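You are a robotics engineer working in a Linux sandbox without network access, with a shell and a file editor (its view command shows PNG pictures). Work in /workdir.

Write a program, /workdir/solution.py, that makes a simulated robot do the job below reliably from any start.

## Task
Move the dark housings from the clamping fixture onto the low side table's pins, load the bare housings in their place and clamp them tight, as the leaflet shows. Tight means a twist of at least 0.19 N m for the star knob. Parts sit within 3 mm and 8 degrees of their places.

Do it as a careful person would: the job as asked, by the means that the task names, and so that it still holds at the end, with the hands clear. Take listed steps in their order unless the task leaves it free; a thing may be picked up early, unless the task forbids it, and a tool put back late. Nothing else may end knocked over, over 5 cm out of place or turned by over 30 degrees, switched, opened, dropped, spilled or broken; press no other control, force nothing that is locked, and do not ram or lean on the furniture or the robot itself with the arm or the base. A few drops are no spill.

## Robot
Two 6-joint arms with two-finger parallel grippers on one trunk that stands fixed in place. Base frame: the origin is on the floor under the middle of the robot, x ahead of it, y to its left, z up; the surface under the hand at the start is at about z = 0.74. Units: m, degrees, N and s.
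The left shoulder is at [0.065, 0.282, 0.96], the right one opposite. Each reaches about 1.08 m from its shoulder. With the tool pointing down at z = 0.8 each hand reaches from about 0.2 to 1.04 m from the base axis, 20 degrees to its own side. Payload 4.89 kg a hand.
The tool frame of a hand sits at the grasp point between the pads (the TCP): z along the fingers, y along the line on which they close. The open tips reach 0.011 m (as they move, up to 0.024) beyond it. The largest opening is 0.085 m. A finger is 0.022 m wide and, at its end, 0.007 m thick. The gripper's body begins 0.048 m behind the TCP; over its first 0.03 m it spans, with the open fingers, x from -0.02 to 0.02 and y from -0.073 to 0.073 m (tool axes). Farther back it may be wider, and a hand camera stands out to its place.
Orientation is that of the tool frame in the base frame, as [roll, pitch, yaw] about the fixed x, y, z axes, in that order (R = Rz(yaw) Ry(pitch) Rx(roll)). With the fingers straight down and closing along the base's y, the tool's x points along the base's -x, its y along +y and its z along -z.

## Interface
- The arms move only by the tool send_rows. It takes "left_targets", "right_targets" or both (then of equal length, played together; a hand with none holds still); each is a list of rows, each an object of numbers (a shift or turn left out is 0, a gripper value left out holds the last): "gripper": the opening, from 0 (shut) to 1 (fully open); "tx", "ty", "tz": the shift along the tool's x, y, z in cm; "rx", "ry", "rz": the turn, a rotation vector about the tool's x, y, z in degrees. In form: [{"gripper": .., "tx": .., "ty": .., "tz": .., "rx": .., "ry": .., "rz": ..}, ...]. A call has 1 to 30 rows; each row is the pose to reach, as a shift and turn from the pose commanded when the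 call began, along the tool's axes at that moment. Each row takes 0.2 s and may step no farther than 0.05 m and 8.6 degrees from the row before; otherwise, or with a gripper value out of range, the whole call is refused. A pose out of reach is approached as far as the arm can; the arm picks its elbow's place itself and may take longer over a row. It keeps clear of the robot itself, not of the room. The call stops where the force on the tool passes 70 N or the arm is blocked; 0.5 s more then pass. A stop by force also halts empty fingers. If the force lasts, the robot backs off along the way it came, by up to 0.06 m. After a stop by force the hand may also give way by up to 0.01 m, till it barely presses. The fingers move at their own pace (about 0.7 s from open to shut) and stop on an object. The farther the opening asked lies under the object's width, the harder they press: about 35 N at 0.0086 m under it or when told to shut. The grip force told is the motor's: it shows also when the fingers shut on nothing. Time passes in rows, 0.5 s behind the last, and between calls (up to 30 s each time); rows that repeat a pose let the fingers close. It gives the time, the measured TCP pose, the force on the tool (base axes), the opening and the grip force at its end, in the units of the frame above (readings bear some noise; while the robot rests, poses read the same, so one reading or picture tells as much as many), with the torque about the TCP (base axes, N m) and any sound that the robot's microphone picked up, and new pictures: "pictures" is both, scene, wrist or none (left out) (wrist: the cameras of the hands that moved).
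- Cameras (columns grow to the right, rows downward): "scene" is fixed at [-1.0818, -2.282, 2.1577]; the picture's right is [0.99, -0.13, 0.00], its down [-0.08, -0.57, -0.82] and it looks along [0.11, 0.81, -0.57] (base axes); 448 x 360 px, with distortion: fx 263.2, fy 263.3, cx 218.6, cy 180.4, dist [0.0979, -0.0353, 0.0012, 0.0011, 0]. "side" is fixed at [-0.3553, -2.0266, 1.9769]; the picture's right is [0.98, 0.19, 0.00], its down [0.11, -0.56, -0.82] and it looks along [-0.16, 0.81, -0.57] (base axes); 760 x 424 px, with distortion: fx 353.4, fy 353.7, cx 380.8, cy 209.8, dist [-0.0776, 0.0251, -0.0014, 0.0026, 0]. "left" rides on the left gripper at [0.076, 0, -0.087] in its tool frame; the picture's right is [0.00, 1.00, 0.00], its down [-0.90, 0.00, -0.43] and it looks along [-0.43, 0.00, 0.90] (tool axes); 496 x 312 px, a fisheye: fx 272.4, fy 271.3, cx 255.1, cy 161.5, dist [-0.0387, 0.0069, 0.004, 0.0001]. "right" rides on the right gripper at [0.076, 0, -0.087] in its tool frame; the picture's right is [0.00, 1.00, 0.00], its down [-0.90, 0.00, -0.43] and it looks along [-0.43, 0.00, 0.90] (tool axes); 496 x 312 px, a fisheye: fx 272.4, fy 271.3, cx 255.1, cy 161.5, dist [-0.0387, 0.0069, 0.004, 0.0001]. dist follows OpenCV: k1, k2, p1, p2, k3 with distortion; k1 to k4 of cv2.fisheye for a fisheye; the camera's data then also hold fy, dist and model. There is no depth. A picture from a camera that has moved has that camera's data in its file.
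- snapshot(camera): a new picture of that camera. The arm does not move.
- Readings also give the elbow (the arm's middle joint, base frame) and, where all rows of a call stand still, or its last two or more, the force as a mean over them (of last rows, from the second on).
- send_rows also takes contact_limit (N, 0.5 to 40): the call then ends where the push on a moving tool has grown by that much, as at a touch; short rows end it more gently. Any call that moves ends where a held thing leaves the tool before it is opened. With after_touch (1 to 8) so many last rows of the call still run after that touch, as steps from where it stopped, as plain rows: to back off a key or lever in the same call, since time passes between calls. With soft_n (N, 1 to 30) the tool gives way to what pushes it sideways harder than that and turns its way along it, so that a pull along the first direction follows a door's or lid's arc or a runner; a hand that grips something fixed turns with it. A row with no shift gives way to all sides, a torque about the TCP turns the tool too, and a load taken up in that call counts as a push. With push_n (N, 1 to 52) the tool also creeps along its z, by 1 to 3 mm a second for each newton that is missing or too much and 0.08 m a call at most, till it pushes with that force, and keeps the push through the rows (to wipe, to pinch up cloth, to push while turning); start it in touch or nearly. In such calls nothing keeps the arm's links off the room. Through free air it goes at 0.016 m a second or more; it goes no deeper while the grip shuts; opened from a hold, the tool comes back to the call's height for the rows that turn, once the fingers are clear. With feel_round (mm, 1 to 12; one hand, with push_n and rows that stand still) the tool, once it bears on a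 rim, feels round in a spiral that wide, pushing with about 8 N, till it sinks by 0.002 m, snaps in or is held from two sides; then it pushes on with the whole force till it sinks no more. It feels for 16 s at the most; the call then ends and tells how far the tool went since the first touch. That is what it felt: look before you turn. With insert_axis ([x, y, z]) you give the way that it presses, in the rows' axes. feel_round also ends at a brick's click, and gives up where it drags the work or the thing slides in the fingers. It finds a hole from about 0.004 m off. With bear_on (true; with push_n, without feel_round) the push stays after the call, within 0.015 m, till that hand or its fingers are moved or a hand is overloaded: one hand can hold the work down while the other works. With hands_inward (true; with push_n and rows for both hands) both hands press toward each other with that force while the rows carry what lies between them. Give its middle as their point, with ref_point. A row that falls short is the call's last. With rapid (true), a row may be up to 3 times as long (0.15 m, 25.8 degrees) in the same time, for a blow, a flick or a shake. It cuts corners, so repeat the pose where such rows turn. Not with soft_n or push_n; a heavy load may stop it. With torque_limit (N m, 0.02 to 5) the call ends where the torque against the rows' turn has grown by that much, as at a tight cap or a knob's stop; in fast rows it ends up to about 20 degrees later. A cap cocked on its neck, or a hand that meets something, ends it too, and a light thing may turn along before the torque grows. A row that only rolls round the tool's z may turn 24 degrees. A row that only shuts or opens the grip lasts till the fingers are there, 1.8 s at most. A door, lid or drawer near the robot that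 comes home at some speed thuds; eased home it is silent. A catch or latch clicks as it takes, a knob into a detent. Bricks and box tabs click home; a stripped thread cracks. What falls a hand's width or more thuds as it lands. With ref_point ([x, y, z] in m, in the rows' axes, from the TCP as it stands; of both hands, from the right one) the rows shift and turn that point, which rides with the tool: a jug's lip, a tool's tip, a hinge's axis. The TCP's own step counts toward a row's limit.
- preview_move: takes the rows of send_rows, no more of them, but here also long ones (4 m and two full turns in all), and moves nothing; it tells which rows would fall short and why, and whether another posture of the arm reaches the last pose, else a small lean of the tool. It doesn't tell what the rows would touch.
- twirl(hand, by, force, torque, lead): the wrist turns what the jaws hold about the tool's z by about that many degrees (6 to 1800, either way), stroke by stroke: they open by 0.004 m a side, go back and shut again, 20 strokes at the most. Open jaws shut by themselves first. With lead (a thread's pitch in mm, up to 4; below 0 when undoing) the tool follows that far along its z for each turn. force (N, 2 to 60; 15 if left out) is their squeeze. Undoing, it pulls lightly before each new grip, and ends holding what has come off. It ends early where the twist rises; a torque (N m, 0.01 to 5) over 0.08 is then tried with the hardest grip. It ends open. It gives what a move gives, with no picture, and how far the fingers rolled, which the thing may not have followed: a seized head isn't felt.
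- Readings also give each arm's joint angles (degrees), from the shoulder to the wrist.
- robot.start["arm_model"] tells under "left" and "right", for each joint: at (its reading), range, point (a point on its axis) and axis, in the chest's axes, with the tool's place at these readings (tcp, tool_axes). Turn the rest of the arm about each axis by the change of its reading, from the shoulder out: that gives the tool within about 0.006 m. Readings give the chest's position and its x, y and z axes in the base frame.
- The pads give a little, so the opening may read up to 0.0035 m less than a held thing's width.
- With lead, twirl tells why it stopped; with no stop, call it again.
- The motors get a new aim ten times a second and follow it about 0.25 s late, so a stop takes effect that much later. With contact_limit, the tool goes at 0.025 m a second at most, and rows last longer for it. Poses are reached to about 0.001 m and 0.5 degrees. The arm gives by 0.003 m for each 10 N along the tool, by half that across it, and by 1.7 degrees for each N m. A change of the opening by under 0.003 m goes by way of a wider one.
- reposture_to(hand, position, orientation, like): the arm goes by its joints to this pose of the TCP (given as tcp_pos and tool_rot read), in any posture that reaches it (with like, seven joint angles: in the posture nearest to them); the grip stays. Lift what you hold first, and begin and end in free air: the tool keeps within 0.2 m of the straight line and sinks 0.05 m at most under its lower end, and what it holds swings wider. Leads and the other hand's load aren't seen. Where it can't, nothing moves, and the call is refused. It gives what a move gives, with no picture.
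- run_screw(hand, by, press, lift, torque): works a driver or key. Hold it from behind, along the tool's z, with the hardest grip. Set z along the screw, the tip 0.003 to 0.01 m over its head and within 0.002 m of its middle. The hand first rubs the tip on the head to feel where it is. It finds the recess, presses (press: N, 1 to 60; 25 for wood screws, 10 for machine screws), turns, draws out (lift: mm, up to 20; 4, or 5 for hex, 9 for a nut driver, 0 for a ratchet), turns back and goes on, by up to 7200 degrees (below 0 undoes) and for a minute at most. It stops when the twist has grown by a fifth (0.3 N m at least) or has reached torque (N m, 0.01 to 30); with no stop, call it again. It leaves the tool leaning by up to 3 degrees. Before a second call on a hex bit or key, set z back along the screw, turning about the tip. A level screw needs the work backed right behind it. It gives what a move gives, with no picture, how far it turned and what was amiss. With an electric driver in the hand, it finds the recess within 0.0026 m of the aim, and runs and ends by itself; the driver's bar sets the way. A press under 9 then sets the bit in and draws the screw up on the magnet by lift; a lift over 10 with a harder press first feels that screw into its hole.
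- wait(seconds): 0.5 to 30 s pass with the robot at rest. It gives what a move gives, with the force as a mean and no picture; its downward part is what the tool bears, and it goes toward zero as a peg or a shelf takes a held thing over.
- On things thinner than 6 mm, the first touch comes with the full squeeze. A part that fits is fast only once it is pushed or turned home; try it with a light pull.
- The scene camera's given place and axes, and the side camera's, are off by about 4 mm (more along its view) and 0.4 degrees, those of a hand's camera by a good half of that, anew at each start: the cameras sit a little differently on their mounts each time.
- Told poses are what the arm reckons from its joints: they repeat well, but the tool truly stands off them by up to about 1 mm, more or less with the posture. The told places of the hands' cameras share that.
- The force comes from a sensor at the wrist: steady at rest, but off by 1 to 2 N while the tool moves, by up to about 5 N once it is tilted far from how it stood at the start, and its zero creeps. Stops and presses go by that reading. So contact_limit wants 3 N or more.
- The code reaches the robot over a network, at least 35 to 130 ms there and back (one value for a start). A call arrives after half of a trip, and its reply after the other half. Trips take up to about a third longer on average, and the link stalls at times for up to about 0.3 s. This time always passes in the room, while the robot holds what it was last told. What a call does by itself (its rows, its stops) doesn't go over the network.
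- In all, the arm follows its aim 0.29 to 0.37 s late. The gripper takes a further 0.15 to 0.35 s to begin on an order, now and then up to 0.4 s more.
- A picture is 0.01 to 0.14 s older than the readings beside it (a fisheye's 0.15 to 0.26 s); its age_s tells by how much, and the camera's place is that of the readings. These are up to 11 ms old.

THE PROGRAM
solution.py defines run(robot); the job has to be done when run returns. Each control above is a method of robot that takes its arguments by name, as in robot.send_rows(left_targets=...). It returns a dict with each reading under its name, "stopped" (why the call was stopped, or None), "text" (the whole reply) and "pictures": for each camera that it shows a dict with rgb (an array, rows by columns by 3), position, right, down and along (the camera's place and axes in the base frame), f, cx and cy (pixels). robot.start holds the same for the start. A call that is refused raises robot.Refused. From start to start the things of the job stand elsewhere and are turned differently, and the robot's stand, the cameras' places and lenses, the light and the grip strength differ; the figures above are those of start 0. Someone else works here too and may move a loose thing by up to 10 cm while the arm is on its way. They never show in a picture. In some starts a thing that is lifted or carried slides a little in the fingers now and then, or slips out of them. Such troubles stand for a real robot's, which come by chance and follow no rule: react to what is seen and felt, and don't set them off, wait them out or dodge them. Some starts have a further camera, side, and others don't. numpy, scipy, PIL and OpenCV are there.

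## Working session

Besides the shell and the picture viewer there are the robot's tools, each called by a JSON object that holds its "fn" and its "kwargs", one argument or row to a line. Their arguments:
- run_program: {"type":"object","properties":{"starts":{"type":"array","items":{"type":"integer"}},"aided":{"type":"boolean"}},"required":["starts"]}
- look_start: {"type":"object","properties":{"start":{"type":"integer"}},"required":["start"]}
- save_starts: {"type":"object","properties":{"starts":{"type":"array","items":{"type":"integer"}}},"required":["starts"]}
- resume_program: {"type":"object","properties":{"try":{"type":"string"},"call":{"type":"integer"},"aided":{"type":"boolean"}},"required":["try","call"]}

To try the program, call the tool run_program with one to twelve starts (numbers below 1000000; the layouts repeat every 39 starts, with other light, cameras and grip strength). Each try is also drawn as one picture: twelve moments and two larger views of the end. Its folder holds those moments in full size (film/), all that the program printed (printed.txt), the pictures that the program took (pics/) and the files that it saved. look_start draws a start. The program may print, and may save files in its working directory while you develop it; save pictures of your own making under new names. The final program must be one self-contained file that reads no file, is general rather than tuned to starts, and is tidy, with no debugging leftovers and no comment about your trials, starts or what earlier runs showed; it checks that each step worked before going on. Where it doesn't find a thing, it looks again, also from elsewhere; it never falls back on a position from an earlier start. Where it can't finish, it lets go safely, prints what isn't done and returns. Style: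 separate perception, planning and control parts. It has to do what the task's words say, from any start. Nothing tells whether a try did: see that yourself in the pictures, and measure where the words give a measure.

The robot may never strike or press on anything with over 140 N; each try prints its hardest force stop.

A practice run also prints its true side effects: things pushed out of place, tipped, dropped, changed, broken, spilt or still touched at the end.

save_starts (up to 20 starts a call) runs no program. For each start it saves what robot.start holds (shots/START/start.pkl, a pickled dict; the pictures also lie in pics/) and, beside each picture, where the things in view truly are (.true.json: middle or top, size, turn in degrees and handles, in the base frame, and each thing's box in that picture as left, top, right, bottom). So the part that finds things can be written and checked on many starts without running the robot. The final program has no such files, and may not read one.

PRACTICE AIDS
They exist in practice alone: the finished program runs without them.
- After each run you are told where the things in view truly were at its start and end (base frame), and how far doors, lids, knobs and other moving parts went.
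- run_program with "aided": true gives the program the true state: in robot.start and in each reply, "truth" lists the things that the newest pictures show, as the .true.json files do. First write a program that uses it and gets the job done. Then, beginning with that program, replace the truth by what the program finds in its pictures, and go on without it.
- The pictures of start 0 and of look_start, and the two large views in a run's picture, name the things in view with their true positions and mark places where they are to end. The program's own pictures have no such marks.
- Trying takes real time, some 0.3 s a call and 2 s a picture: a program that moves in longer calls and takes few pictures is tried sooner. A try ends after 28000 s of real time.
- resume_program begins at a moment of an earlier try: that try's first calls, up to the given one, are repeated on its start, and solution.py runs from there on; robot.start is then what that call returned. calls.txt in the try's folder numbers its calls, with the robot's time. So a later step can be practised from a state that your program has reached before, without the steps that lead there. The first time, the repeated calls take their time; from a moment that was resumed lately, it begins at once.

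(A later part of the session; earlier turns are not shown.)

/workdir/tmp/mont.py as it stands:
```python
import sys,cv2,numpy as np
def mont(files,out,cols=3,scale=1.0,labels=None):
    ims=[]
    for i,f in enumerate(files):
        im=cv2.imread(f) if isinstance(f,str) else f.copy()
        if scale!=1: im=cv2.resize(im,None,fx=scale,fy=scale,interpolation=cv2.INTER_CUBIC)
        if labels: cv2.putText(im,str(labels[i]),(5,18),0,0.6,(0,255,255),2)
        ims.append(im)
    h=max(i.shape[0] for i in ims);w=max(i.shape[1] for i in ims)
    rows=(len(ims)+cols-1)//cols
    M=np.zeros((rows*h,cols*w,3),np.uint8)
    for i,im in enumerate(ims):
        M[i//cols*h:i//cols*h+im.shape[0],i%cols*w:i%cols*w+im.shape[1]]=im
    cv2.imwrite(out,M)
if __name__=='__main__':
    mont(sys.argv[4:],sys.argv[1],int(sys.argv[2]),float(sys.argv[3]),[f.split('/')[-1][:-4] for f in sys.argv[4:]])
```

```bash
cd /workdir && cat src/40_kinematics.py src/42_grips.py src/44_planner.py
```

```text
# ---------------------------------------------------------------------------------------------
# Planning: reach and clearance
# ---------------------------------------------------------------------------------------------

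DOWN = turn("y", 180)       # the tool with its fingers straight down, its camera toward -x
LINK_RADIUS = 55 * MM


def angle_about(axis, start, end):
    """The signed angles about an axis that lead from some vectors to others."""
    return np.arctan2(np.cross(start, end) @ axis, np.sum(start * end, axis=-1) - (start @ axis) * (end @ axis))


class Kinematics:
    """Joint angles of an arm with three parallel joints, in the posture family it starts in."""

    def __init__(self, reading, hand):
        model = reading["arm_model"][hand]
        chest = frame(reading["chest position"], np.transpose(reading["chest axes"]))
        self.real = np.any(model["axis"], axis=1)
        self.home = np.radians(model["at"])[self.real]
        self.limits = np.radians(model["range"])[self.real]
        self.axes = unit(np.array(model["axis"])[self.real] @ chest[:3, :3].T)
        self.points = carry(chest, np.array(model["point"])[self.real])
        self.tool = chest @ frame(model["tcp"], Rotation.from_matrix(np.transpose(model["tool_axes"])).as_matrix())
        self.wrist = self.points[5] + self.axes[5] * ((self.points[4] - self.points[5]) @ self.axes[5])

    def forward(self, joints):
        """The tool poses for rows of joint angles, and points along the links from the elbow on."""
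        chain, corners = np.eye(4), []
        for joint, angles in enumerate((joints - self.home).T):
            chain = chain @ self._turned(joint, angles)
            corners.append(carry(chain, self.points[joint][None])[:, 0])
        elbow, forearm, wrist, flange = corners[2:]
        links = [elbow + (forearm - elbow) * share for share in np.linspace(0, 1, 7)]
        middle = carry(chain, self.wrist[None])[:, 0]
        links += [(forearm + wrist) / 2, wrist, (wrist + middle) / 2, middle, (middle + flange) / 2, flange]
        return chain @ self.tool, np.stack(links, axis=1)

    def solve(self, poses):
        """Joint angles for a stack of tool poses, and their slack: 0 at the arm's limits, from 1 on at ease."""
        base, shoulder, elbow, forearm = self.points[:4]
        upright, level, _, _, yaw_axis, roll_axis = self.axes
        change = poses @ inverse(self.tool)
        out, out_home = carry(change, self.wrist[None])[:, 0] - base, self.wrist - base

        def slant(vector):
            return np.arccos(np.clip(out_home @ level / np.hypot(vector[..., 0], vector[..., 1]), -1, 1))

        side = np.sign(angle_about(upright, out_home, level))
        pan = angle_about(upright, out_home, out) + side * (slant(out) - slant(out_home))
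        change = self._turned(0, -pan) @ change
        pointing = change[:, :3, :3] @ roll_axis
        yaw = np.arcsin(np.clip(pointing @ level, -1, 1)) - np.arcsin(roll_axis @ level)
        yaw *= np.sign(np.cross(yaw_axis, roll_axis) @ level)
        yawed = self._turned(4, yaw)[:, :3, :3]
        pitch = angle_about(level, yawed @ roll_axis, pointing)
        pitched = self._turned(1, pitch)[:, :3, :3]
        roll = angle_about(roll_axis, level, np.swapaxes(pitched @ yawed, 1, 2) @ change[:, :3, :3] @ level)

        def flat(vector):
            return vector - np.multiply.outer(vector @ level, level)

        upper, lower = flat(elbow - shoulder), flat(forearm - elbow)
        span = flat(carry(change, self.wrist[None])[:, 0] + pitched @ (forearm - self.wrist) - shoulder)
        cosine = np.sum(span ** 2, axis=1) - upper @ upper - lower @ lower
        cosine /= 2 * np.linalg.norm(upper) * np.linalg.norm(lower)
        bend_home = angle_about(level, upper, lower)
        bend = np.sign(bend_home) * np.arccos(np.clip(cosine, -1, 1)) - bend_home
        lift = angle_about(level, upper + self._turned(1, bend)[:, :3, :3] @ lower, span)
        senses = np.r_[1, np.sign(self.axes[1:4] @ level), 1, 1]
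        joints = self.home + np.c_[pan, lift, bend, pitch - lift - bend, yaw, roll] * senses
        joints[:, 5] = (joints[:, 5] + np.pi) % (2 * np.pi) - np.pi
        slacks = [np.minimum(joints - self.limits[:, 0], self.limits[:, 1] - joints).min(axis=1) / 0.12,
                  (np.linalg.norm((out + base)[:, :2], axis=1) - 0.24) / 0.05,
                  (cosine + 0.94) / 0.05, (0.985 - cosine) / 0.04, (0.86 - np.abs(pointing @ level)) / 0.06]
        return joints, np.min(slacks, axis=0)

    def _turned(self, joint, angles):
        return nudged(np.eye(4), np.outer(angles, np.r_[0, 0, 0, self.axes[joint]]), self.points[joint])


def gaps(points, things, radius=0.0, limit=NEAR):
    """For each row of points (balls, with a radius), the room left to the things, up to a limit."""
    room = np.full(points.shape[:-1], limit + radius)
    for thing in things:
        close = np.sum((points - thing.middle) ** 2, axis=-1) < (thing.shape.radius + limit + radius) ** 2
        if close.any():
            room[close] = np.minimum(room[close], thing.distance(points[close], limit + radius))
    return room.min(axis=-1) - radius


def link_gaps(kinematics, joints, things):
    """The room left between the arm's links and the things or the table."""
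    links = kinematics.forward(joints)[1]
    return np.minimum(gaps(links, things, LINK_RADIUS), links[..., 2].min(axis=1) - LINK_RADIUS - TABLE_Z)


def line(start, end, count):
    """Poses from one to another in even steps, both included."""
    return start @ motion(np.linspace(0, 1, count)[:, None] * step_of(inverse(start) @ end))
# ---------------------------------------------------------------------------------------------
# Planning: ways to hold the parts
# ---------------------------------------------------------------------------------------------

FULL_OPENING = 85 * MM
WIDE, NARROW = 22 * MM, 11 * MM     # by how much the fingers open beyond a part
HOVER = 100 * MM                    # how far behind its grip a hand stops to look
APPROACH = np.array([shift(z=-back * HOVER) for back in (0, 0.12, 0.25, 0.4, 0.55, 0.75, 1)])


@dataclass(eq=False)
class Grip:
    """A way to hold a shape."""
    pose: np.ndarray        # of the tool, in the shape's frame
    width: float            # between the pads when they hold it
    spare: float            # how much wider they open on the way to it
    cost: float
    steady: bool            # good enough to seat the part, not only to carry it

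    def points(self, spare=0.0):
        return gripper_points(round(self.width + spare, 3))


def grip_pair(contact, yaw, tilt, back, width, cost, steady):
    """One grip with a wide and one with a narrow opening; the TCP stays `back` behind the contact."""
    pose = frame(np.multiply(contact, MM)) @ turn("z", yaw) @ turn("y", tilt) @ DOWN @ shift(z=-back * MM)
    return [Grip(pose, width * MM, spare, cost + abs(tilt) / 15 + extra, steady)
            for spare, extra in ((min(WIDE, FULL_OPENING - width * MM), 0.0), (NARROW, 1.5))]


def housing_grips():
    """Grips on the body or the cap, steady where both pads meet the body's round part."""
    holds = [(53, 0, 0.0), (53, 8, 0.7), (42, 0, 0.5), (42, 8, 1.0), (74, 0, 2.5), (74, 11, 3.5)]
    for yaw, tilt, (height, back, cost) in itertools.product(range(0, 360, 15), range(-105, 106, 15), holds):
        if (height < 50 and abs(tilt) < 45) or (height > 70 and abs(tilt) > 30):
            continue
        across = HOUSING_BODY @ turn("z", yaw)[:2, 1]
        middle = HOUSING_BODY[[across.argmin(), across.argmax()]].mean(axis=0)
        askew = min(yaw % 180, -yaw % 180)
        width = np.ptp(across) + 2 * (height > 70)
        yield from grip_pair((*middle, height), yaw, tilt, back, width, cost + askew / 30, askew <= 45)


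@cache
def grips_of(shape):
    if shape is SPIDER:
        return [grip for yaw in range(0, 360, 90) for grip in grip_pair((0, 0, 5), yaw, 0, 18.5, 50, 0, True)]
    if shape is KNOB:
        return [grip for yaw in range(30, 390, 60) for tilt in range(-30, 31, 15)
                for grip in grip_pair((0, 0, 11), yaw, tilt, 15 + abs(tilt) / 6, 35, 0, tilt == 0)]
    return [grip for grip in housing_grips()
            if shape.distance(carry(grip.pose, palm_points(grip)), NEAR).min() > 2 * MM]


def palm_points(grip):
    """The gripper's points without those of its pads and their roots, which come close to what it holds."""
    points = grip.points(grip.spare)
    return points[(points[:, 2] < -47 * MM) | (np.abs(points[:, 1]) > (grip.width + grip.spare) / 2 + 3 * MM)]
# ---------------------------------------------------------------------------------------------
# Planning: picks, drops and routes
# ---------------------------------------------------------------------------------------------

PARKED = {"right": shift(0.45, -0.57, 1.15) @ DOWN, "left": shift(0.45, 0.57, 1.15) @ DOWN}
LEAST_ROOM, AMPLE_ROOM = 2.5 * MM, 12 * MM
RELAY_COST = 7.0            # of setting a part down on the way and gripping it anew
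LIFTS = np.array([shift(z=height * MM) for height in (0, 12, 25, 40, 60, 80)])


@dataclass
class Drop:
    """Where a held part is to go: onto a station's seat, or else onto a free spot of the table."""
    pose: np.ndarray
    cost: float = 0.0
    station: Thing = None


@dataclass
class Hold:
    """A hand's grip on a thing."""
    hand: str
    thing: Thing
    grip: Grip

    @property
    def tool(self):
        return self.thing.pose @ self.grip.pose

    @property
    def points(self):
        """Points all over the gripper and the thing, in the tool frame."""
        return np.vstack([self.grip.points(), carry(inverse(self.grip.pose), self.thing.shape.skin[::2])])


def tool_lean(tools):
    return 180.0 - lean_of(tools)


def lowest(poses, points):
    """The height of the lowest of some points that ride on a pose, or on each of a stack of poses."""
    return (poses[..., 2, :3] @ points.T).min(axis=-1) + poses[..., 2, 3]


def parked_hand_shape():
    shape = Shape("parked hand", spacing=100)
    shape.prism(disc(0, 0, 110), -350, 30, "")
    return shape


class Planner:
    """Chooses hands, grips, places and paths that leave room to everything in the scene."""

    def __init__(self, scene, start):
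        self.scene = scene
        self.arms = {hand: Kinematics(start, hand) for hand in HANDS}
        self.parked = {hand: Thing(parked_hand_shape(), PARKED[hand]) for hand in HANDS}
        self.failures = []      # tool poses at which something went wrong

    @property
    def floor(self):
        """The height over which a hand may travel, above any loose part and any unseen station."""
        return TABLE_Z + (0.125 if all(self.scene.all(shape) for shape in STATIONS) else 0.29)

    def room(self, hand, tools, points, without=None, least_slack=0.3):
        """The least room that points riding on the tool, and the arm, leave along some poses."""
        joints, slack = self.arms[hand].solve(tools)
        if slack.min() < least_slack or np.abs(np.diff(joints, axis=0)).max(initial=0.0) > 1.0:
            return -np.inf
        things = self.scene.others(without) + [self.parked[other] for other in HANDS if other != hand]
        return min(gaps(carry(tools, points), things).min(), link_gaps(self.arms[hand], joints, things).min())

    def best_hold(self, things, seats):
        """The hold that most cheaply brings one of some things to a seat, or else out into the open."""
        best, limit = None, np.inf
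        for thing in things:
            drops = seats + ([] if self.in_the_open(thing) else self.spots(thing))
            for bound, hold in self.holds(thing):
                if bound + (0.0 if hold.grip.steady else RELAY_COST) >= limit:
                    continue
                cost = bound + self.cramp(hold, hold.tool, hold.grip.spare)
                drop = cost < limit and self.best_drop(hold, drops, limit - cost)
                if drop and self.way_out(hold) is not None:
                    best, limit = hold, cost + drop.cost
        return best

    def best_grip(self, thing):
        """The cheapest steady hold on a thing that stays where it is."""
        costs = [(bound + self.cramp(hold, hold.tool, hold.grip.spare), hold)
                 for bound, hold in self.holds(thing) if hold.grip.steady]
        cost, hold = min(costs, key=lambda entry: entry[0], default=(np.inf, None))
        return hold if cost < np.inf else None

    def holds(self, thing):
        """The holds on a thing that are in reach, each after a lower bound of its cost, in that order."""
        grips = grips_of(thing.shape)
        tools = thing.pose @ np.array([grip.pose for grip in grips])
        lever = np.linalg.norm((tools[:, :3, 3] - thing.middle)[:, :2], axis=1)
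        bounds = [grip.cost for grip in grips] + tool_lean(tools) / 45 + lever / (20 * MM) + self._blame(tools)
        found = [(bounds[index] + 0.5 * (hand == "left"), Hold(hand, thing, grips[index])) for hand in HANDS
                 for index in np.flatnonzero((self.arms[hand].solve(tools)[1] > 1) & (tool_lean(tools) < 52))]
        return sorted(found, key=lambda entry: entry[0])

    def cramp(self, hold, tool, spare, least_slack=1.0):
        """The cost of the lack of room for a hold at a tool pose and for the open hand's way there."""
        shut, opened = hold.grip.points(), hold.grip.points(spare)
        if min(lowest(tool, shut), lowest(tool, opened)) < TABLE_Z + 1.2 * MM:
            return np.inf
        room = self.room(hold.hand, tool[None], shut, hold.thing, least_slack)
        if room > LEAST_ROOM:
            room = min(room, self.room(hold.hand, tool @ APPROACH, opened, hold.thing, least_slack))
        return max(AMPLE_ROOM - room, 0.0) / (3 * MM) if room > LEAST_ROOM else np.inf

    def way_out(self, hold):
        """Tool poses that lift a gripped thing clear: straight up, or first aside from under an edge."""
        asides = [(0.0, 0.0)] + [(far * np.cos(way), far * np.sin(way)) for far in (12 * MM, 25 * MM, 40 * MM)
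                                 for way in np.radians(np.arange(0, 360, 45))]
        skin, others = carry(hold.thing.pose, hold.thing.shape.skin), self.scene.others(hold.thing)
        least = [min(gaps(skin, [other]), 3 * MM) - 1.5 * MM for other in others]
        for aside in asides:
            way = np.array([(0.0, 0.0, 0.0), (0.0, 0.0, 3 * MM), (*aside, 3 * MM), (*aside, 85 * MM)])
            moves = np.vstack([np.linspace(start, end, 2 + int(np.linalg.norm(end - start) / (4 * MM)))
                               for start, end in zip(way, way[1:])])
            if (all(gaps(skin + moves[:, None], [other]).min() > room for other, room in zip(others, least))
                    and self.room(hold.hand, frame(moves[::3]) @ hold.tool, hold.grip.points(), hold.thing) > MM):
                return frame(way) @ hold.tool
        return None

    def best_drop(self, hold, drops, limit=np.inf):
        """The cheapest of some drops for a held thing, if one costs less than a limit."""
        drops = [drop for drop in drops if drop.cost < limit and (hold.grip.steady or not drop.station)]
        if not drops:
            return None
        tools = np.array([drop.pose for drop in drops]) @ hold.grip.pose
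        lean, seat = tool_lean(tools), np.array([bool(drop.station) for drop in drops])
        bounds = [drop.cost for drop in drops] + lean / np.where(seat, 20, 45) + self._blame(tools)
        joints, slack = self.arms[hold.hand].solve(tools)
        over_table = np.minimum(lowest(tools, hold.grip.points()) - TABLE_Z + MM,
                                link_gaps(self.arms[hold.hand], joints, []))
        bounds[(slack < 1) | (over_table < LEAST_ROOM) | (lean > np.where(seat, 34, 95))] = np.inf
        best = None
        for index in np.argsort(bounds)[:30]:
            if bounds[index] >= limit:
                break
            cost = bounds[index] + self.cramp(hold, tools[index], NARROW)
            if cost < limit and self._lands(hold, drops[index]) and self._leads_on(hold.thing, drops[index]):
                best, limit = replace(drops[index], cost=cost), cost
        return best

    def spots(self, thing):
        """Drops on free spots of the table near a thing: upright, or else as it lies now."""
        places = np.array(list(itertools.product(np.arange(0.38, 0.87, 0.03), np.arange(-0.78, 0.28, 0.03))))
        places = places[self._openness(places, thing) > 8 * MM]
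        if not len(places):
            return []
        costs = RELAY_COST + 3.0 * np.linalg.norm(places - thing.middle[:2], axis=1)
        costs += np.maximum(40 * MM - self._openness(places, thing), 0.0) / (12 * MM)
        rests = {0.0: np.eye(4)}
        if lean_of(thing.pose) > 60:
            rests[RELAY_COST] = frame(rotation=thing.pose[:3, :3])
        drops = []
        for extra, rest in rests.items():
            rest = rest @ shift(*-thing.shape.middle)
            rest = shift(z=TABLE_Z - lowest(rest, thing.shape.skin)) @ rest
            turned = [turn("z", yaw) @ rest for yaw in range(0, 360, 30)]
            drops += [Drop(shift(*places[index]) @ pose, costs[index] + extra)
                      for index in np.argsort(costs)[:75:3] for pose in turned]
        return drops

    def in_the_open(self, thing):
        return lean_of(thing.pose) < 5 and self._openness(thing.middle[None, :2], thing)[0] > 0

    def viewpoints(self, place, count=3):
        """A hand, and tool poses from which its camera looks at a place of the table from different sides."""
        aimed = shift(z=-0.28) @ shift(x=0.1)
        tools = np.array([shift(*place, TABLE_Z + 0.05) @ turn("z", yaw) @ turn("y", lean) @ DOWN @ aimed
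                          for yaw in range(0, 360, 45) for lean in (0, 15)])
        points = gripper_points(FULL_OPENING)
        free = {hand: [tool for tool in tools if self.room(hand, tool[None], points, least_slack=1.0) > AMPLE_ROOM
                       and lowest(tool, points) > self.floor] for hand in HANDS}
        hand = max(HANDS, key=lambda side: len(free[side]))
        chosen = free[hand][:1]
        while len(chosen) < min(count, len(free[hand])):
            chosen.append(max(free[hand], key=lambda tool: apart(np.array(chosen), tool)[0].min()))
        return hand, chosen

    def route(self, hand, start, goal, points):
        """Legs of tool poses that lead up from a start, over everything, and down to a goal."""
        arm = self.arms[hand]
        wanted = min(AMPLE_ROOM, *(self.room(hand, end[None], points) - 2 * MM for end in (start, goal)))

        def raised(pose, rise, pull):
            inward = unit((arm.points[0] - pose[:3, 3]) * (1, 1, 0)) * pull
            return frame(inward + UP * max(self.floor + rise - lowest(pose, points), 0.0)) @ pose

        for rise, pull in itertools.product((0.01, 0.05, 0.1, 0.16, 0.22), (0.0, 0.05, 0.12, -0.05)):
            ends = np.array([raised(start, rise, pull), raised(goal, rise, pull)])
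            first, last = arm.solve(ends)[0]
            over = arm.forward(np.linspace(first, last, 3 + int(np.abs(last - first).max() / 0.04)))[0]
            legs = [line(start, ends[0], 12), over, line(ends[1], goal, 12)]
            if (lowest(over, points).min() > self.floor
                    and all(self.room(hand, leg, points) >= wanted > -np.inf for leg in legs)):
                return legs
        return None

    def _lands(self, hold, drop):
        """Whether the shut hand and its thing come straight down to a drop without touching another part."""
        beside = [thing for thing in self.scene.others(hold.thing) if thing is not drop.station
                  and carry(thing.pose, thing.shape.skin)[:, 2].max() > drop.pose[2, 3] + 12 * MM]
        return (gaps(carry(LIFTS @ drop.pose, hold.thing.shape.skin), beside).min() > LEAST_ROOM
                and self.room(hold.hand, LIFTS @ drop.pose @ hold.grip.pose, hold.grip.points(), hold.thing,
                              least_slack=1.0) > LEAST_ROOM)

    def _leads_on(self, thing, drop):
        """Whether a thing is upright at a drop, or lies there so that it can easily be stood up."""
        return lean_of(drop.pose) < 60 or any(
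            self.cramp(replace(hold, thing=thing), hold.tool, hold.grip.spare) < 1.0
            for _, hold in self.holds(Thing(thing.shape, drop.pose)) if tool_lean(hold.grip.pose) < 50)

    def _blame(self, tools):
        """An extra cost for tool poses like those at which something went wrong."""
        costs = np.zeros(len(tools))
        for failure in self.failures:
            distance, angle = apart(failure, tools)
            costs += 1.5 * ((distance < 25 * MM) & (angle < 20))
        return costs

    def _openness(self, places, thing):
        """How much more than the least room places on the table leave a thing, within the right arm's reach."""
        reach = np.linalg.norm(places - self.arms["right"].points[0, :2], axis=1)
        outlines = [cv2.convexHull(carry(other.pose, other.shape.skin)[:, :2].astype(np.float32))
                    for other in self.scene.others(thing)]
        rooms = [min([self.scene.margin_on_table(place)] + [-depth_in(outline, place) for outline in outlines])
                 for place in places]
        return np.min([np.subtract(rooms, max(thing.shape.radius + 13 * MM, 75 * MM)), reach - 0.35, 0.83 - reach],
                      axis=0)
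```

```bash
cd /workdir && cat src/50_control.py src/52_worker.py src/60_job.py
```

```text
# ---------------------------------------------------------------------------------------------
# Control: one arm
# ---------------------------------------------------------------------------------------------

class Trouble(Exception):
    """A step didn't go as planned."""


def eased(length):
    """Marks from 0 to a length, at most 1 apart, and closer together toward both ends."""
    for count in itertools.count(1):
        speeds = np.minimum(np.minimum(np.arange(count), np.arange(count)[::-1]) + 1, 3) / 3
        if speeds.sum() >= length:
            return np.cumsum(speeds) * length / speeds.sum()


class Arm:
    """Moves one hand and keeps its latest readings."""

    ROW_TURN = np.radians(7.0)
    CALL_LENGTH = 14            # in full rows

    def __init__(self, robot, hand):
        self.robot, self.hand, self.reading = robot, hand, robot.start
        self.camera = Camera()
        self.opening = self.width       # as last ordered

    @property
    def pose(self):
        return tool_pose(self.reading, self.hand)

    @property
    def width(self):
        return self.reading[f"{self.hand}_gripper_width"]

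    def follow(self, path, pace=40 * MM, guard=None):
        """Go through tool poses at a pace (m a row). With a guard (N), stop at a touch and tell so."""
        path = np.array([self.pose, *path])
        steps = step_of(inverse(path[:-1]) @ path[1:])
        lengths = 1e-6 + np.maximum(np.linalg.norm(steps[:, :3], axis=1) / pace,
                                    np.linalg.norm(steps[:, 3:], axis=1) / self.ROW_TURN)
        starts = np.cumsum(lengths) - lengths
        calls = int(np.ceil(lengths.sum() / self.CALL_LENGTH))
        for call in range(calls):
            marks = call * lengths.sum() / calls + eased(lengths.sum() / calls)
            index = np.searchsorted(starts, marks) - 1
            poses = path[index] @ motion(steps[index] * ((marks - starts[index]) / lengths[index])[:, None])
            stopped = self._send(step_of(inverse(self.pose) @ poses), **({"contact_limit": guard} if guard else {}))
            if stopped and guard and "changed by as much as was asked" in stopped:
                return True
            distance, angle = apart(self.pose, poses[-1])
            if stopped or distance > 8 * MM or angle > 4:
                raise Trouble(f"the {self.hand} hand didn't get through: {stopped or 'it fell short'}")
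        return False

    def set_opening(self, opening):
        opening = min(opening, FULL_OPENING)
        if abs(opening - self.opening) > 3 * MM:
            self.opening = opening
            self._call("send_rows", **{f"{self.hand}_targets": [{"gripper": float(opening / FULL_OPENING)}]})

    def look(self):
        self._send(np.zeros((1, 6)), pictures="wrist")
        return View(self.camera, self.reading, self.hand)

    def wait(self, seconds):
        self._call("wait", seconds=seconds)

    def screw(self, degrees, torque):
        """Turn what lies between the fingers down a thread; tells whether the twist rose to a torque."""
        stopped = self._call("twirl", hand=self.hand, by=degrees, force=15, torque=torque, lead=THREAD_LEAD)
        self.opening = self.width
        return bool(stopped)

    def twist(self, degrees, torque):
        """Turn the tool slowly about its z, up to a torque; returns the twist (N m) at the end."""
        before = np.array(self.reading[f"{self.hand}_wrist_torque"])
        self._send(np.outer(np.linspace(0, np.radians(degrees), 16)[1:], (0, 0, 0, 0, 0, 1)), torque_limit=torque)
        return abs((self.reading[f"{self.hand}_wrist_torque"] - before) @ self.pose[:3, 2])

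    def _send(self, steps, **options):
        rows = [dict(zip(("tx", "ty", "tz", "rx", "ry", "rz"), map(float, (*step[:3] * 100, *np.degrees(step[3:])))))
                for step in steps]
        return self._call("send_rows", **{f"{self.hand}_targets": rows}, **options)

    def _call(self, control, **arguments):
        try:
            self.reading = getattr(self.robot, control)(**arguments)
        except self.robot.Refused as refusal:
            raise Trouble(f"the robot refused: {refusal}") from refusal
        return self.reading["stopped"]
# ---------------------------------------------------------------------------------------------
# Control: looking, picking, placing and tightening
# ---------------------------------------------------------------------------------------------

# Where the cameras first look at the table from: x, y, turn about the upright, lean.
SURVEY = {"right": [(0.50, -0.62, 0, 10), (0.72, -0.62, -90, 10), (0.58, -0.28, -90, 10), (0.44, -0.30, 0, 15),
                    (0.55, -0.05, 0, 10), (0.76, -0.15, 90, 0), (0.78, -0.45, 90, 15)],
          "left": [(0.55, 0.22, 0, 10), (0.76, 0.05, 0, 0), (0.78, 0.15, -90, 10)]}
SURVEY_Z = 1.08
SEARCH = list(itertools.product((0.5, 0.8), (-0.65, -0.25, 0.15)))
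CLOSE = shift(z=-55 * MM)       # from a grip to the last look before it


class Worker:
    """Carries out the steps of the job with both arms, and checks each by sight and touch."""

    def __init__(self, robot):
        self.scene = Scene()
        self.planner = Planner(self.scene, robot.start)
        self.arms = {hand: Arm(robot, hand) for hand in HANDS}
        self.first_views = [View(self.arms[hand].camera, robot.start, hand) for hand in HANDS]
        self.hold = None        # on the thing that is being carried
        self.focus = None       # the place on the table where the work goes on

    def travel(self, hand, goal):
        """Take a hand over everything to a pose, once the other one is out of the way."""
        for other in HANDS:
            if other != hand:
                self.park(other)
        self._move(hand, goal)

    def park(self, hand):
        if apart(self.arms[hand].pose, PARKED[hand])[0] > 10 * MM:
            self._move(hand, PARKED[hand])

    def survey(self):
        """Look at the whole table, and then closer at each part of it while something is missing."""
        views = list(self.first_views)
        for hand, stations in SURVEY.items():
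            views += self._views(hand, [shift(x, y, SURVEY_Z) @ turn("z", yaw) @ turn("y", lean) @ DOWN
                                        for x, y, yaw, lean in stations])
        self.scene.survey(views, calibrate=bool(self.first_views))
        self.first_views = []
        for place in SEARCH:
            if self.scene.missing():
                self.look_around(place)

    def look_around(self, place):
        views = self._views(*self.planner.viewpoints(place))
        if views:
            self.scene.survey(views)

    def pick(self, hold):
        """Grip a thing and lift it clear."""
        arm = self.arms[hold.hand]
        with self._backing_out(hold):
            self._reach(hold)
            way = self.planner.way_out(hold)
            if way is None:
                raise Trouble(f"the {hold.thing.shape.name} has no way out")
            self._grip(hold)
            if arm.follow(way[1:], pace=5 * MM, guard=15):
                arm.follow(way[2::-1], pace=5 * MM, guard=8)
                raise Trouble(f"the {hold.thing.shape.name} is caught")
        self.scene.things.remove(hold.thing)
        self.hold = hold

    def place(self, seats):
        """Set the carried thing onto one of some seats or, failing that, onto a free spot."""
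        hold, arm = self.hold, self.arms[self.hold.hand]
        self._measure_grip(arm.look())
        drop = self.planner.best_drop(hold, seats) or self.planner.best_drop(hold, self.planner.spots(hold.thing))
        if drop is None:
            raise Trouble(f"there is no place for the {hold.thing.shape.name}")
        self.focus = drop.pose[:2, 3]
        self.travel(hold.hand, shift(z=60 * MM) @ drop.pose @ hold.grip.pose)
        if drop.station:
            self._seat(drop)
        else:
            self._set_down(drop)
        self._let_go()
        self._confirm(hold.thing, [arm.look()], 8 * MM)

    def tighten(self, hold):
        """Screw the knob down and prove its twist."""
        arm = self.arms[hold.hand]
        with self._backing_out(hold):
            self._reach(hold)
            if not any(arm.screw(900, 2 * TIGHT) for _ in range(5)):
                raise Trouble("the star knob doesn't get tight")
            self._grip(hold)
            twist = arm.twist(15, 2 * TIGHT)
            if twist < 1.5 * TIGHT:
                raise Trouble(f"the star knob gave way at {twist:.2f} N m")
        self._back_out(hold)
        self.scene.settle(hold.thing, [arm.look()], play((1, 1, 6), (0.5, 0.5, 20)))
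        return twist

    def recover(self):
        """After a trouble, free the hands and see anew how things stand."""
        if self.hold:
            self.arms[self.hold.hand].wait(0.5)
            if self._still_held():
                self.place([])
        self.arms["right"].wait(2.5)
        if self.focus is not None:
            self.look_around(self.focus)
        if self.scene.missing():
            self.survey()

    def withdraw(self):
        """Put down what is still carried, right where it is if need be, and take the hands away."""
        if self.hold:
            with suppress(Trouble):
                self.place([])
        if self.hold:
            arm = self.arms[self.hold.hand]
            with suppress(Trouble):
                arm.follow([shift(z=TABLE_Z - 5 * MM - lowest(arm.pose, self.hold.points)) @ arm.pose], 5 * MM, 5)
            self._let_go()
        for hand in HANDS:
            with suppress(Trouble):
                self.park(hand)

    def _move(self, hand, goal):
        arm = self.arms[hand]
        carried = self.hold and self.hold.hand == hand
        points = self.hold.points if carried else gripper_points(round(arm.opening, 3))
        legs = self.planner.route(hand, arm.pose, goal, points)
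        if legs is None:
            self.planner.failures.append(goal)
            arm.follow([shift(z=30 * MM) @ arm.pose], guard=8)
            raise Trouble(f"the {hand} hand has no free way")
        for leg in legs:
            if np.max(apart(arm.pose, leg) / np.array([[2 * MM], [1.0]])) > 1:
                arm.follow(leg[1:])

    def _views(self, hand, tools):
        """Pictures from those of some tool poses that the hand gets to."""
        views = []
        for tool in tools:
            with suppress(Trouble):
                self.travel(hand, tool)
                self.arms[hand].set_opening(FULL_OPENING)
                views.append(self.arms[hand].look())
        return views

    def _reach(self, hold):
        """Bring the open fingers around a thing, looking twice on the way that it stays put."""
        arm, thing = self.arms[hold.hand], hold.thing
        self.focus = thing.middle[:2]
        arm.set_opening(hold.grip.width + hold.grip.spare)
        self.travel(hold.hand, hold.tool @ APPROACH[-1])
        views = [arm.look()]
        self._confirm(thing, views, 8 * MM)
        if arm.follow([hold.tool @ CLOSE], 5 * MM, guard=6):
            raise Trouble(f"something is in the way of the {thing.shape.name}")
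        views.append(arm.look())
        self._confirm(thing, views, 3 * MM)
        if self.planner.cramp(hold, hold.tool, hold.grip.spare, least_slack=0.3) == np.inf:
            raise Trouble(f"there is no room to grip the {thing.shape.name}")
        arm.follow([hold.tool @ CLOSE])
        if arm.follow([hold.tool], 5 * MM, guard=6) and apart(arm.pose, hold.tool)[0] > 3 * MM:
            raise Trouble(f"the fingers met something beside the {thing.shape.name}")

    def _confirm(self, thing, views, tolerance):
        """Refine a thing's pose; the newest view must show it about where it was thought to be."""
        before = thing.middle
        self.scene.settle(thing, views, play((3, 3, 1.5), (2, 2, 4)))
        fit = self.scene.fit(thing, views[-1:])
        ground(thing)
        if fit < Scene.FAIR_FIT or np.linalg.norm(thing.middle - before) > tolerance:
            raise Trouble(f"the {thing.shape.name} isn't where it was expected")

    def _grip(self, hold):
        arm = self.arms[hold.hand]
        arm.set_opening(0.0)
        if abs(arm.width - hold.grip.width) > 6 * MM:
            raise Trouble(f"the fingers shut to {arm.width / MM:.0f} mm on the {hold.thing.shape.name}")

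    @contextmanager
    def _backing_out(self, hold):
        """On a trouble within, remember where it was and take the hand back."""
        try:
            yield
        except Trouble:
            self.planner.failures.append(hold.tool)
            self._back_out(hold)
            raise

    def _back_out(self, hold):
        """Open the fingers a little and draw the hand back along them."""
        arm = self.arms[hold.hand]
        arm.set_opening(max(arm.opening, max(arm.width, hold.grip.width) + NARROW * (arm.opening == 0)))
        if apart(arm.pose, hold.tool)[0] < 0.9 * HOVER:
            arm.follow([arm.pose @ shift(z=apart(arm.pose, hold.tool)[0] - HOVER)], 15 * MM)

    def _let_go(self):
        hold, self.hold = self.hold, None
        hold.thing.pose = self.arms[hold.hand].pose @ inverse(hold.grip.pose)
        ground(hold.thing)
        self.scene.things.append(hold.thing)
        self._back_out(hold)

    def _still_held(self):
        """Whether the carried thing is still between the fingers; if not, it counts as missing."""
        arm = self.arms[self.hold.hand]
        if arm.width < 10 * MM:
            self.focus, self.hold = arm.pose[:2, 3], None
        return self.hold is not None

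    def _measure_grip(self, view):
        """See how the carried thing sits in the fingers; returns by how far that was off."""
        hold = self.hold
        name = hold.thing.shape.name
        if not self._still_held():
            raise Trouble(f"the {name} has slipped out")
        hold.thing.pose = before = view.tool @ inverse(hold.grip.pose)
        fit = self.scene.settle(hold.thing, [view], play((4, 0.6, 4), (0.7, 6, 5), view.tool[:3, :3]))
        if fit < Scene.FAIR_FIT:
            hold.thing.pose = before
            raise Trouble(f"the {name} doesn't show in the fingers as it should")
        hold.grip = replace(hold.grip, pose=inverse(hold.thing.pose) @ view.tool)
        return np.abs(carry(hold.thing.pose - before, hold.thing.shape.skin)).max()

    def _seat(self, drop):
        """Line the carried thing up over a seat by sight, and lower it till touch tells that it is home."""
        hold, arm, station = self.hold, self.arms[self.hold.hand], drop.station
        seat, views = inverse(station.pose) @ drop.pose, []
        above = shift(z=LEAD_IN[hold.thing.shape] + 7 * MM)
        for aside in ((0, 0), (0, 0), (1, 0), (-1, 0), (0, 1), (0, -1)):
            for _ in range(4):
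                views.append(arm.look())
                self._measure_grip(views[-1])
                fit_edges({station: play((1.5, 1.5, 0.05), (0.02, 0.02, 0.5))}, views[-3:],
                          self.scene.things + [hold.thing], (3, 2, 2))
                goal = shift(*np.multiply(aside, 1.2 * MM)) @ station.pose @ seat @ hold.grip.pose
                distance, angle = apart(arm.pose, above @ goal)
                if distance < 1.5 * MM and angle < 1.5:
                    break
                arm.follow([above @ goal], 5 * MM, guard=8)
            arm.follow([above @ goal])
            arm.follow([shift(z=-5 * MM) @ goal], 2.5 * MM, guard=8)
            if arm.pose[2, 3] - goal[2, 3] < 2.5 * MM:
                return
            arm.follow([above @ goal], 10 * MM)
        self.planner.failures.append(goal)
        raise Trouble(f"the {hold.thing.shape.name} doesn't go onto its seat")

    def _set_down(self, drop):
        """Lower the carried thing onto the table."""
        hold, arm = self.hold, self.arms[self.hold.hand]
        self._measure_grip(arm.look())
        goal = drop.pose @ hold.grip.pose
        if not arm.follow([shift(z=25 * MM) @ goal], 5 * MM, guard=6):
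            arm.follow([shift(z=-8 * MM) @ goal], 2.5 * MM, guard=5)
        if arm.pose[2, 3] - goal[2, 3] > 8 * MM:
            self.planner.failures.append(goal)
            raise Trouble(f"the {hold.thing.shape.name} met something on its way down")
# ---------------------------------------------------------------------------------------------
# The job
# ---------------------------------------------------------------------------------------------

@dataclass
class Step:
    """Parts of one shape go onto the seats of a station."""
    words: str
    shape: Shape
    station: Shape
    seats: list


STEPS = [Step("move the dark housings onto the side table's pins", DARK_HOUSING, SIDE_TABLE, SIDE_TABLE.seats),
         Step("load the bare housings onto the fixture's pins", BARE_HOUSING, FIXTURE, FIXTURE.seats),
         Step("put the spider onto the post", SPIDER, FIXTURE, [shift(z=SPIDER_SEAT)]),
         Step("put the star knob onto the stud", KNOB, FIXTURE, [shift(z=KNOB_SEAT)])]
MOST_MOVES = 60


class Job:
    """Does the first step that the scene shows as undone, again and again, till none is left."""

    def __init__(self, robot):
        self.worker = Worker(robot)
        self.scene, self.planner = self.worker.scene, self.worker.planner
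        self.twist = None       # that the knob has borne

    def do(self):
        self.worker.survey()
        troubled = False
        for _ in range(MOST_MOVES):
            try:
                if troubled or self.scene.missing():
                    self.worker.recover()
                troubled = False
                if not self.undone():
                    break
                self.advance()
            except Trouble as trouble:
                print(f"Trouble: {trouble}.")
                troubled = True
        self.worker.withdraw()

    def undone(self):
        """The words for all that is left to do."""
        left = [step.words for step in STEPS if len(self.seated(step)) < len(step.seats)]
        return left + ["tighten the star knob"] * (self.twist is None)

    def seated(self, step):
        """Which part sits on which of a step's seats."""
        slack = KNOB_TRAVEL if step.shape is KNOB else 0.0
        found = {}
        for station, part in itertools.product(self.scene.all(step.station), self.scene.all(step.shape)):
            for index, seat in enumerate(step.seats):
                seats = station.pose @ seat @ turns_of(step.shape)
                offset = part.pose[:3, 3] - seats[0, :3, 3]
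                offset[2] -= np.clip(offset[2], -slack, 0.0)
                if np.linalg.norm(offset) < 4.5 * MM and apart(part.pose, seats)[1].min() < 7:
                    found[index] = part
        return found

    def advance(self):
        for step in STEPS:
            seated = self.seated(step)
            if len(seated) < len(step.seats):
                return self.load(step, seated)
        knob = self.scene.all(KNOB)[0]
        hold = self.planner.best_grip(knob)
        if hold is None:
            raise Trouble("the star knob is out of reach")
        self.twist = self.worker.tighten(hold)
        return None

    def load(self, step, seated):
        """Bring one more part to its seat, or else make room for that."""
        loose = [part for part in self.scene.all(step.shape) if part not in seated.values()]
        seats = [Drop(pose, station=station) for station in self.scene.all(step.station)
                 for index, seat in enumerate(step.seats) if index not in seated
                 for pose in station.pose @ seat @ turns_of(step.shape)]
        if not loose or not seats:
            raise Trouble(f"no {step.station.name if loose else step.shape.name} is in sight")
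        hold = self.planner.best_hold(loose, seats)
        if hold is None:
            hold, seats = self.clearing(loose, seats), []
        self.worker.pick(hold)
        self.worker.place(seats)

    def clearing(self, loose, seats):
        """A hold on the nearest part that may be in the way of some others or of their seats."""
        done = [part for step in STEPS for part in self.seated(step).values()]
        blocked = np.array([part.middle for part in loose] + [seat.pose[:3, 3] for seat in seats])
        gap = {part: np.linalg.norm(blocked - part.middle, axis=1).min() for part in self.scene.things
               if part.shape in PARTS and part not in done + loose}
        for part in sorted(gap, key=gap.get):
            hold = gap[part] < 0.2 and self.planner.best_hold([part], [])
            if hold:
                return hold
        self.worker.focus = loose[0].middle[:2]
        raise Trouble(f"no grip on the {loose[0].shape.name} is free")


def run(robot):
    job = Job(robot)
    job.do()
    if job.undone():
        print("Not done: " + "; ".join(job.undone()) + ".")
    else:
        print(f"Done: all parts are seated, and the star knob bore a twist of {job.twist:.2f} N m.")
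```

```bash
cd /workdir && ls runs | tail -20; cat tmp/v.sh; cat tmp/rd.py; cat tmp/t14.py; grep -n -A12 'PICK.*knob' runs/015_start0/dev.txt | head -60
```

```text
012_start22
012_start24
012_start4
012_start5
013_start1015
013_start1016
013_start1017
013_start1021
013_start1022
013_start1029
013_start1030
013_start1033
013_start1035
013_start1037
013_start1044
013_start1048
014_start0
015_start0
015_start22
015_start4
#!/bin/bash
# v.sh RUN FROM TO : compact dev log between call numbers
awk -v a=${2:-0} -v b=${3:-99999} '{n=substr($1,2)+0; if(n>=a&&n<=b||substr($1,1,1)!="[") print}' runs/$1/dev.txt | sed 's/ housing//g; s/stopped in row \([0-9]*\) (\(right\|left\) hand): the force on the tool changed by as m[a-z]*/r\1/; s/  */ /g; s/ gone \[\]//' | cut -c1-175
import sys; sys.path+=['/workdir/dev']
from dbg import *
L=stream(f'/workdir/runs/{sys.argv[1]}/log.pks'); h=sys.argv[4] if len(sys.argv)>4 else 'right'
for n in range(int(sys.argv[2]),int(sys.argv[3])+1):
    r=L[n-1]; c,k=r['call']; rows=k.get(h+'_targets') or []
    T=r.get('truth'); T=T['things'] if isinstance(T,dict) else (T or [])
    near=min(T,key=lambda x:np.linalg.norm(np.subtract(x['centre'],r[h+'_tcp_pos'])),default=None)
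    print(n,r['t'],c,len(rows),{a:round(b,2) for a,b in rows[-1].items() if abs(b)>.005} if rows else '',r[h+'_tcp_pos'],r[h+'_tool_rot'],'F',r[h+'_wrist_force'],'T',r[h+'_wrist_torque'],'w',r[h+'_gripper_width'],r[h+'_finger_force'],near and (near['centre'],near['yaw'],near['tilt']),{a:b for a,b in r.items() if 'sound' in a or 'heard' in a},(r['stopped'] or '')[:20])
import sys; sys.path+=['/workdir/dev']
from dbg import *
import os
def cases():
    if os.path.exists('tmp/inhand.pkl'): return pickle.load(open('tmp/inhand.pkl','rb'))
    out=[]
    for run in ('015_start0','015_start22','015_start4'):
        L=stream(f'runs/{run}/log.pks'); first=None
        for n,T,m,tab,hold in stream(f'runs/{run}/states.pks'):
            if not hold: first=None; continue
            r=L[n-1]
            if hold[0] not in r['pictures']: continue
            if first is None: first=hold[2]
            tr=r['truth']; tr=tr['things'] if isinstance(tr,dict) else tr
            x=min(tr,key=lambda x:np.linalg.norm(np.subtract(x['centre'],r[hold[0]+'_tcp_pos'])))
            out.append((run,n,r,m,hold[1],first,x))
    pickle.dump(out,open('tmp/inhand.pkl','wb')); return out
def fit_held(thing,view,spread,tries,wide):
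    rng=np.random.default_rng(0); best=(-1,None)
    for k in range(tries):
        st=rng.normal(size=6)*(k>0)*wide
        rv=Thing(thing.shape,nudged(thing.pose,spread@st,thing.middle))
        fit_edges({rv:spread},[view],[],(7,4,3,2) if k else (4,3,2))
        f=edge_fit(rv,[view],[])
        if f-0.02*(k>0)>best[0]: best=(f,rv.pose)
    thing.pose=best[1]; return best[0]
if __name__=='__main__':
  for slip,tries,wide in ((0,1,1),(0,16,1),(1,16,1),(1,40,1),(2,40,1.5)):
    rng=np.random.default_rng(1); R={}; t=time.time(); bad=[]
    for run,n,r,m,name,g,x in cases():
        C={h:Camera() for h in HANDS}
        for h in HANDS: C[h].mount=m[h]
        v=view_of(r,C); ax=v.tool[:3,:3]; th=Thing(BY[name],v.tool@inverse(g))
        th.pose=nudged(th.pose,play((2,0,3),(0,3,2),ax)@rng.normal(size=6)*slip,v.tool[:3,3])
        f=fit_held(th,v,play((3,.6,4),(.7,4,4),ax),tries,wide)
        e=(th.middle-x['centre'])*1e3; Rm=th.pose[:3,:3]; md=360/th.shape.symmetry
        dy=(np.degrees(np.arctan2(Rm[1,0],Rm[0,0]))-x['yaw']-(30 if th.shape is KNOB else 0)+md/2)%md-md/2
        row=(np.hypot(*e[:2]),abs(e[2]),abs(dy),abs(lean_of(th.pose)-x['tilt']),f); R.setdefault(name,[]).append(row)
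        if row[0]>3 or row[1]>2.2 or row[2]>3 or row[3]>2.2: bad.append((run[9:],n,name[:4],np.round(row,1).tolist()))
    print('slip',slip,tries,wide,f'{(time.time()-t)/len(cases()):.2f}s',len(bad),'bad',bad[:4])
    for k,a in R.items(): a=np.array(a); print('  ',k,len(a),'mean',a.mean(0).round(2),'max',a.max(0).round(1),'minfit',a[:,4].min().round(2))
95:[252 538s] PICK right star knob (0.5163 -0.6277 0.7500) yaw 40.9 lean 0.0 yaw-150.0 tilt0.0 at[ 0.  0. 26.] sp22
96-[257 549s]   confirm star knob (0.5165 -0.6278 0.7500) yaw 40.4 lean 0.0 fit 0.73 ERR [1.5 0.2 0. ] dyaw -0.6 lean 0.0/0 gone []
97-[259 553s]   confirm star knob (0.5167 -0.6278 0.7500) yaw 40.5 lean 0.0 fit 0.71 ERR [1.7 0.2 0. ] dyaw -0.5 lean 0.0/0 gone []
98-[265 566s]   grip yaw-150.5 tilt0.2 at[-0.4  0.6 26. ] sp22 w 34.4 fit 0.61 ERR [ 0.6  0.1 -0. ] dyaw 0.1 lean 0.3/1
99-[270 582s]  SEAT [ 0.5762 -0.1     0.878 ] station [ 0.5762 -0.1   ]
100-[271 583s]   grip yaw-149.9 tilt0.4 at[-0.5 -0.5 25.6] sp22 w 34.4 fit 0.55 ERR [ 1.6 -0.8  0.6] dyaw -0.5 lean 0.6/1
101-[273 587s]   grip yaw-150.5 tilt0.4 at[-0.5 -0.1 25.7] sp22 w 34.4 fit 0.58 ERR [ 1.8 -0.8  0.8] dyaw 0.6 lean 0.3/1
102-[275 591s]   stop stopped in row 10 (right hand): the force on the tool changed by as mu [0.5755, -0.1002, 0.9042] F [-0.6, 0.2, 0.7] T [-0.01, -0.13, 0.02]
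103-[275 591s]   seated; station [ 0.5759 -0.1004]
104-[278 596s]   confirm star knob (0.5761 -0.1003 0.8887) yaw -40.7 lean 0.5 fit 0.45 ERR [ 1.1 -0.3  0.7] dyaw -0.7 lean 0.5/0 gone []
105-[281 601s]   confirm star knob (0.5753 -0.1008 0.8886) yaw -41.3 lean 0.5 fit 0.49 ERR [ 0.3 -0.8  0.6] dyaw -1.3 lean 0.5/0 gone []
106-[283 605s]   confirm star knob (0.5756 -0.1008 0.8889) yaw -41.0 lean 0.8 fit 0.54 ERR [ 0.6 -0.8  0.9] dyaw -1.0 lean 0.8/0 gone []
107-[288 772s]   stop the twist at the wrist rose to the torque asked for [0.5748, -0.1, 0.8995] F [-0.6, 0.2, 0.3] T [-0.05, -0.1, 0.0]
```

```bash
cd /workdir && cat dev/dbg.py; cat tmp/ov.py; cat tmp/t9.py; df -h /workdir | tail -1; du -sh runs
```

```text
import sys,pickle,time; sys.path+=['/workdir/dev','/workdir/tmp']
from sol import *
import sol
from mont import mont
PAL=np.zeros((256,3),np.uint8)
for k,c in {GREEN:(60,130,60),DARK:(20,20,20),LIGHT:(190,190,190),YELLOW:(0,255,255),BLUE:(255,90,0),TAN:(40,120,255),CREAM:(200,235,255),MASKED:(120,0,120)}.items(): PAL[k]=c
def load(path,cams=None):
    L=pickle.load(open(path,'rb')); cams=cams or {h:Camera() for h in HANDS}; V=[]
    for r in L:
        for h in HANDS:
            if h in r.get('pictures',{}):
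                v=View(cams[h],r,h); v.r=r; v.hand=h; v.rgb=r['pictures'][h]['rgb']; V.append(v)
    return V,cams,L
def truth(L):
    T={}
    for r in L:
        t=r.get('truth'); t=t['things'] if isinstance(t,dict) else (t or [])
        for x in t: T[(x['name'],round(x['centre'][0],2),round(x['centre'][1],2))]=x
    out=[]
    for x in T.values():
        if not any(y['name']==x['name'] and np.linalg.norm(np.subtract(y['centre'],x['centre']))<.01 for y in out): out.append(x)
    return out

def draw(v,things,scene=None,zoom=1,crop=None,res=False):
    im=cv2.resize(v.rgb[...,::-1],None,fx=zoom,fy=zoom,interpolation=cv2.INTER_CUBIC)
    for t in things:
        c=visible_contours(t,v,scene if scene is not None else things)
        if not len(c): continue
        uv=(v.project(c[:,:3])+.5)*zoom-.5
        for u in uv: cv2.circle(im,(int(u[0]*16),int(u[1]*16)),12 if zoom>1 else 6,(0,0,255),-1,cv2.LINE_AA,4)
    if crop is not None:
        u=(v.project(crop[0])*zoom).astype(int); r=crop[1]
        im=cv2.copyMakeBorder(im,r,r,r,r,cv2.BORDER_CONSTANT); u=np.clip(u,0,[496*zoom,312*zoom]); im=im[u[1]:u[1]+2*r,u[0]:u[0]+2*r]
    return im
def ps(t):
    m=t.middle; R=t.pose[:3,:3]
    return f"{t.shape.name:13s} ({m[0]:.4f} {m[1]:7.4f} {m[2]:.4f}) yaw {np.degrees(np.arctan2(R[1,0],R[0,0])):6.1f} lean {lean_of(t.pose):4.1f}"

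def stream(path):
    out=[]
    with open(path,'rb') as f:
        while True:
            try: out.append(pickle.load(f))
            except EOFError: return out
BY={s.name:s for s in EXPECTED}
def state(run,call):
    """scene, cameras, hold at the last dump <= call"""
    n,T,m,tab,hold=[s for s in stream(f'/workdir/runs/{run}/states.pks') if s[0]<=call][-1]
    S=Scene(); S.things=[Thing(BY[a],p) for a,p in T]; S.table=tab
    C={h:Camera() for h in HANDS}
    for h in HANDS: C[h].mount=m[h]
    return S,C,hold
def view_of(r,C):
    h=list(r['pictures'])[0]; v=View(C[h],r,h); v.rgb=r['pictures'][h]['rgb']; v.r=r; return v
# ov.py RUN call... : overlay of scene (+held thing) on the pictures of these calls (dev.txt numbers)
import sys; sys.path+=['/workdir/dev']
from dbg import *
run=sys.argv[1]; L=stream(f'/workdir/runs/{run}/log.pks'); ims=[]; lab=[]
raw='-r' in sys.argv; cls='-c' in sys.argv; z=2 if '-z' in sys.argv else 1
for a in [a for a in sys.argv[2:] if a[0]!='-']:
    n=int(a); i=n-1
    while not L[i]['pictures']: i-=1
    S,C,hold=state(run,n); v=view_of(L[i],C); T=list(S.things)
    if hold and hold[0] in L[i]['pictures'] and v.r[hold[0]+'_gripper_width']>.01: T.append(Thing(BY[hold[1]],v.tool@inverse(hold[2])))
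    ims.append(draw(v,[] if raw else T,zoom=z)); lab.append(i+1)
    if cls: ims.append(cv2.resize(PAL[v.colours],None,fx=z,fy=z,interpolation=0)); lab.append('')
mont(ims,'/workdir/tmp/a.png',2 if z==2 else 3 if not cls else 4,labels=lab)
import sys; sys.path+=['/workdir/dev','/workdir/tmp']
from top import *
start=pickle.load(open('/workdir/shots/0/start.pkl','rb'))
def seats_for(S,shape):
    st=S.all(SIDE_TABLE if shape is DARK_HOUSING else FIXTURE)[0]
    if shape in HOUSINGS: P=[st.pose@s for s in st.shape.seats]
    elif shape is SPIDER: P=[st.pose@shift(z=.110)@turn('z',a) for a in (0,90,180,270)]
    else: P=[st.pose@shift(z=.138)@turn('z',a) for a in range(0,360,30)]
    return st,P
def gd(g):
    R=g.pose[:3,:3]; c=R[:,1]; return f"yaw{np.degrees(np.arctan2(-c[0],c[1])):.0f} tilt{180-lean_of(g.pose):.0f} z{g.pose[2,3]*1e3:.0f} sp{g.spare*1e3:.0f}"
def sim(S,name,verbose=False):
    [ground(t) for t in S.things]
    P=Planner(S,start); t0=time.time(); n=0; cur={h:PARKED[h] for h in HANDS}; notes=[]
    for shape in PARTS:
        st,seats=seats_for(S,shape); todo=S.all(shape)
        for it in range(14):
            if not todo: break
            t=time.time(); D=[Drop(p,0,st) for p in seats]
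            k=P.best_hold(todo,D)
            if k is None: notes.append(f'STUCK {shape.name} {[ps(x) for x in todo]}'); break
            d=P.best_drop(k,D+P.spots(k.thing)); w=P.way_out(k); k.cost=k.grip.cost+P.cramp(k,k.tool,k.grip.spare)+d.cost
            tool=k.thing.pose@k.grip.pose; h=k.hand
            for o in HANDS:
                if o!=h and cur[o] is not PARKED[o]:
                    if P.route(o,cur[o],PARKED[o],gripper_points(.07)) is None: notes.append('NOROUTE park')
                    cur[o]=PARKED[o]
            r1=P.route(h,cur[h],tool@APPROACH[-1],k.grip.points(k.grip.spare))
            before=ps(k.thing); S.things.remove(k.thing)
            load=k.points
            r2=P.route(h,w[-1],shift(z=.05)@d.pose@k.grip.pose,load)
            S.things.append(k.thing); k.thing.pose=d.pose; cur[h]=d.pose@k.grip.pose@APPROACH[-1]
            msg=f"{before} {h} {gd(k.grip)} lean{tool_lean(tool):.0f}->{tool_lean(d.pose@k.grip.pose):.0f} cost {k.cost:.1f} {'seat' if d.station else 'RELAY '+ps(k.thing)[13:]} aside {np.linalg.norm(w[2,:2,3]-w[0,:2,3])*1e3:.0f} {'NOROUTE1' if r1 is None else ''}{'NOROUTE2' if r2 is None else ''} {time.time()-t:.1f}s"
            if verbose or k.cost>4 or 'NOR' in msg: notes.append(msg)
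            if d.station:
                todo.remove(k.thing); seats=[p for p in seats if p is not d.pose]
            n+=1
    print(name,n,'moves',f'{time.time()-t0:.0f}s'); [print('   ',x) for x in notes]
if __name__=='__main__':
    for s in [a for a in sys.argv[1:] if a[0]!='-']: sim(scene_of(s),s,'-v' in sys.argv)
/dev/vda        252G  2.4G   79G   3% /
777M	runs
```

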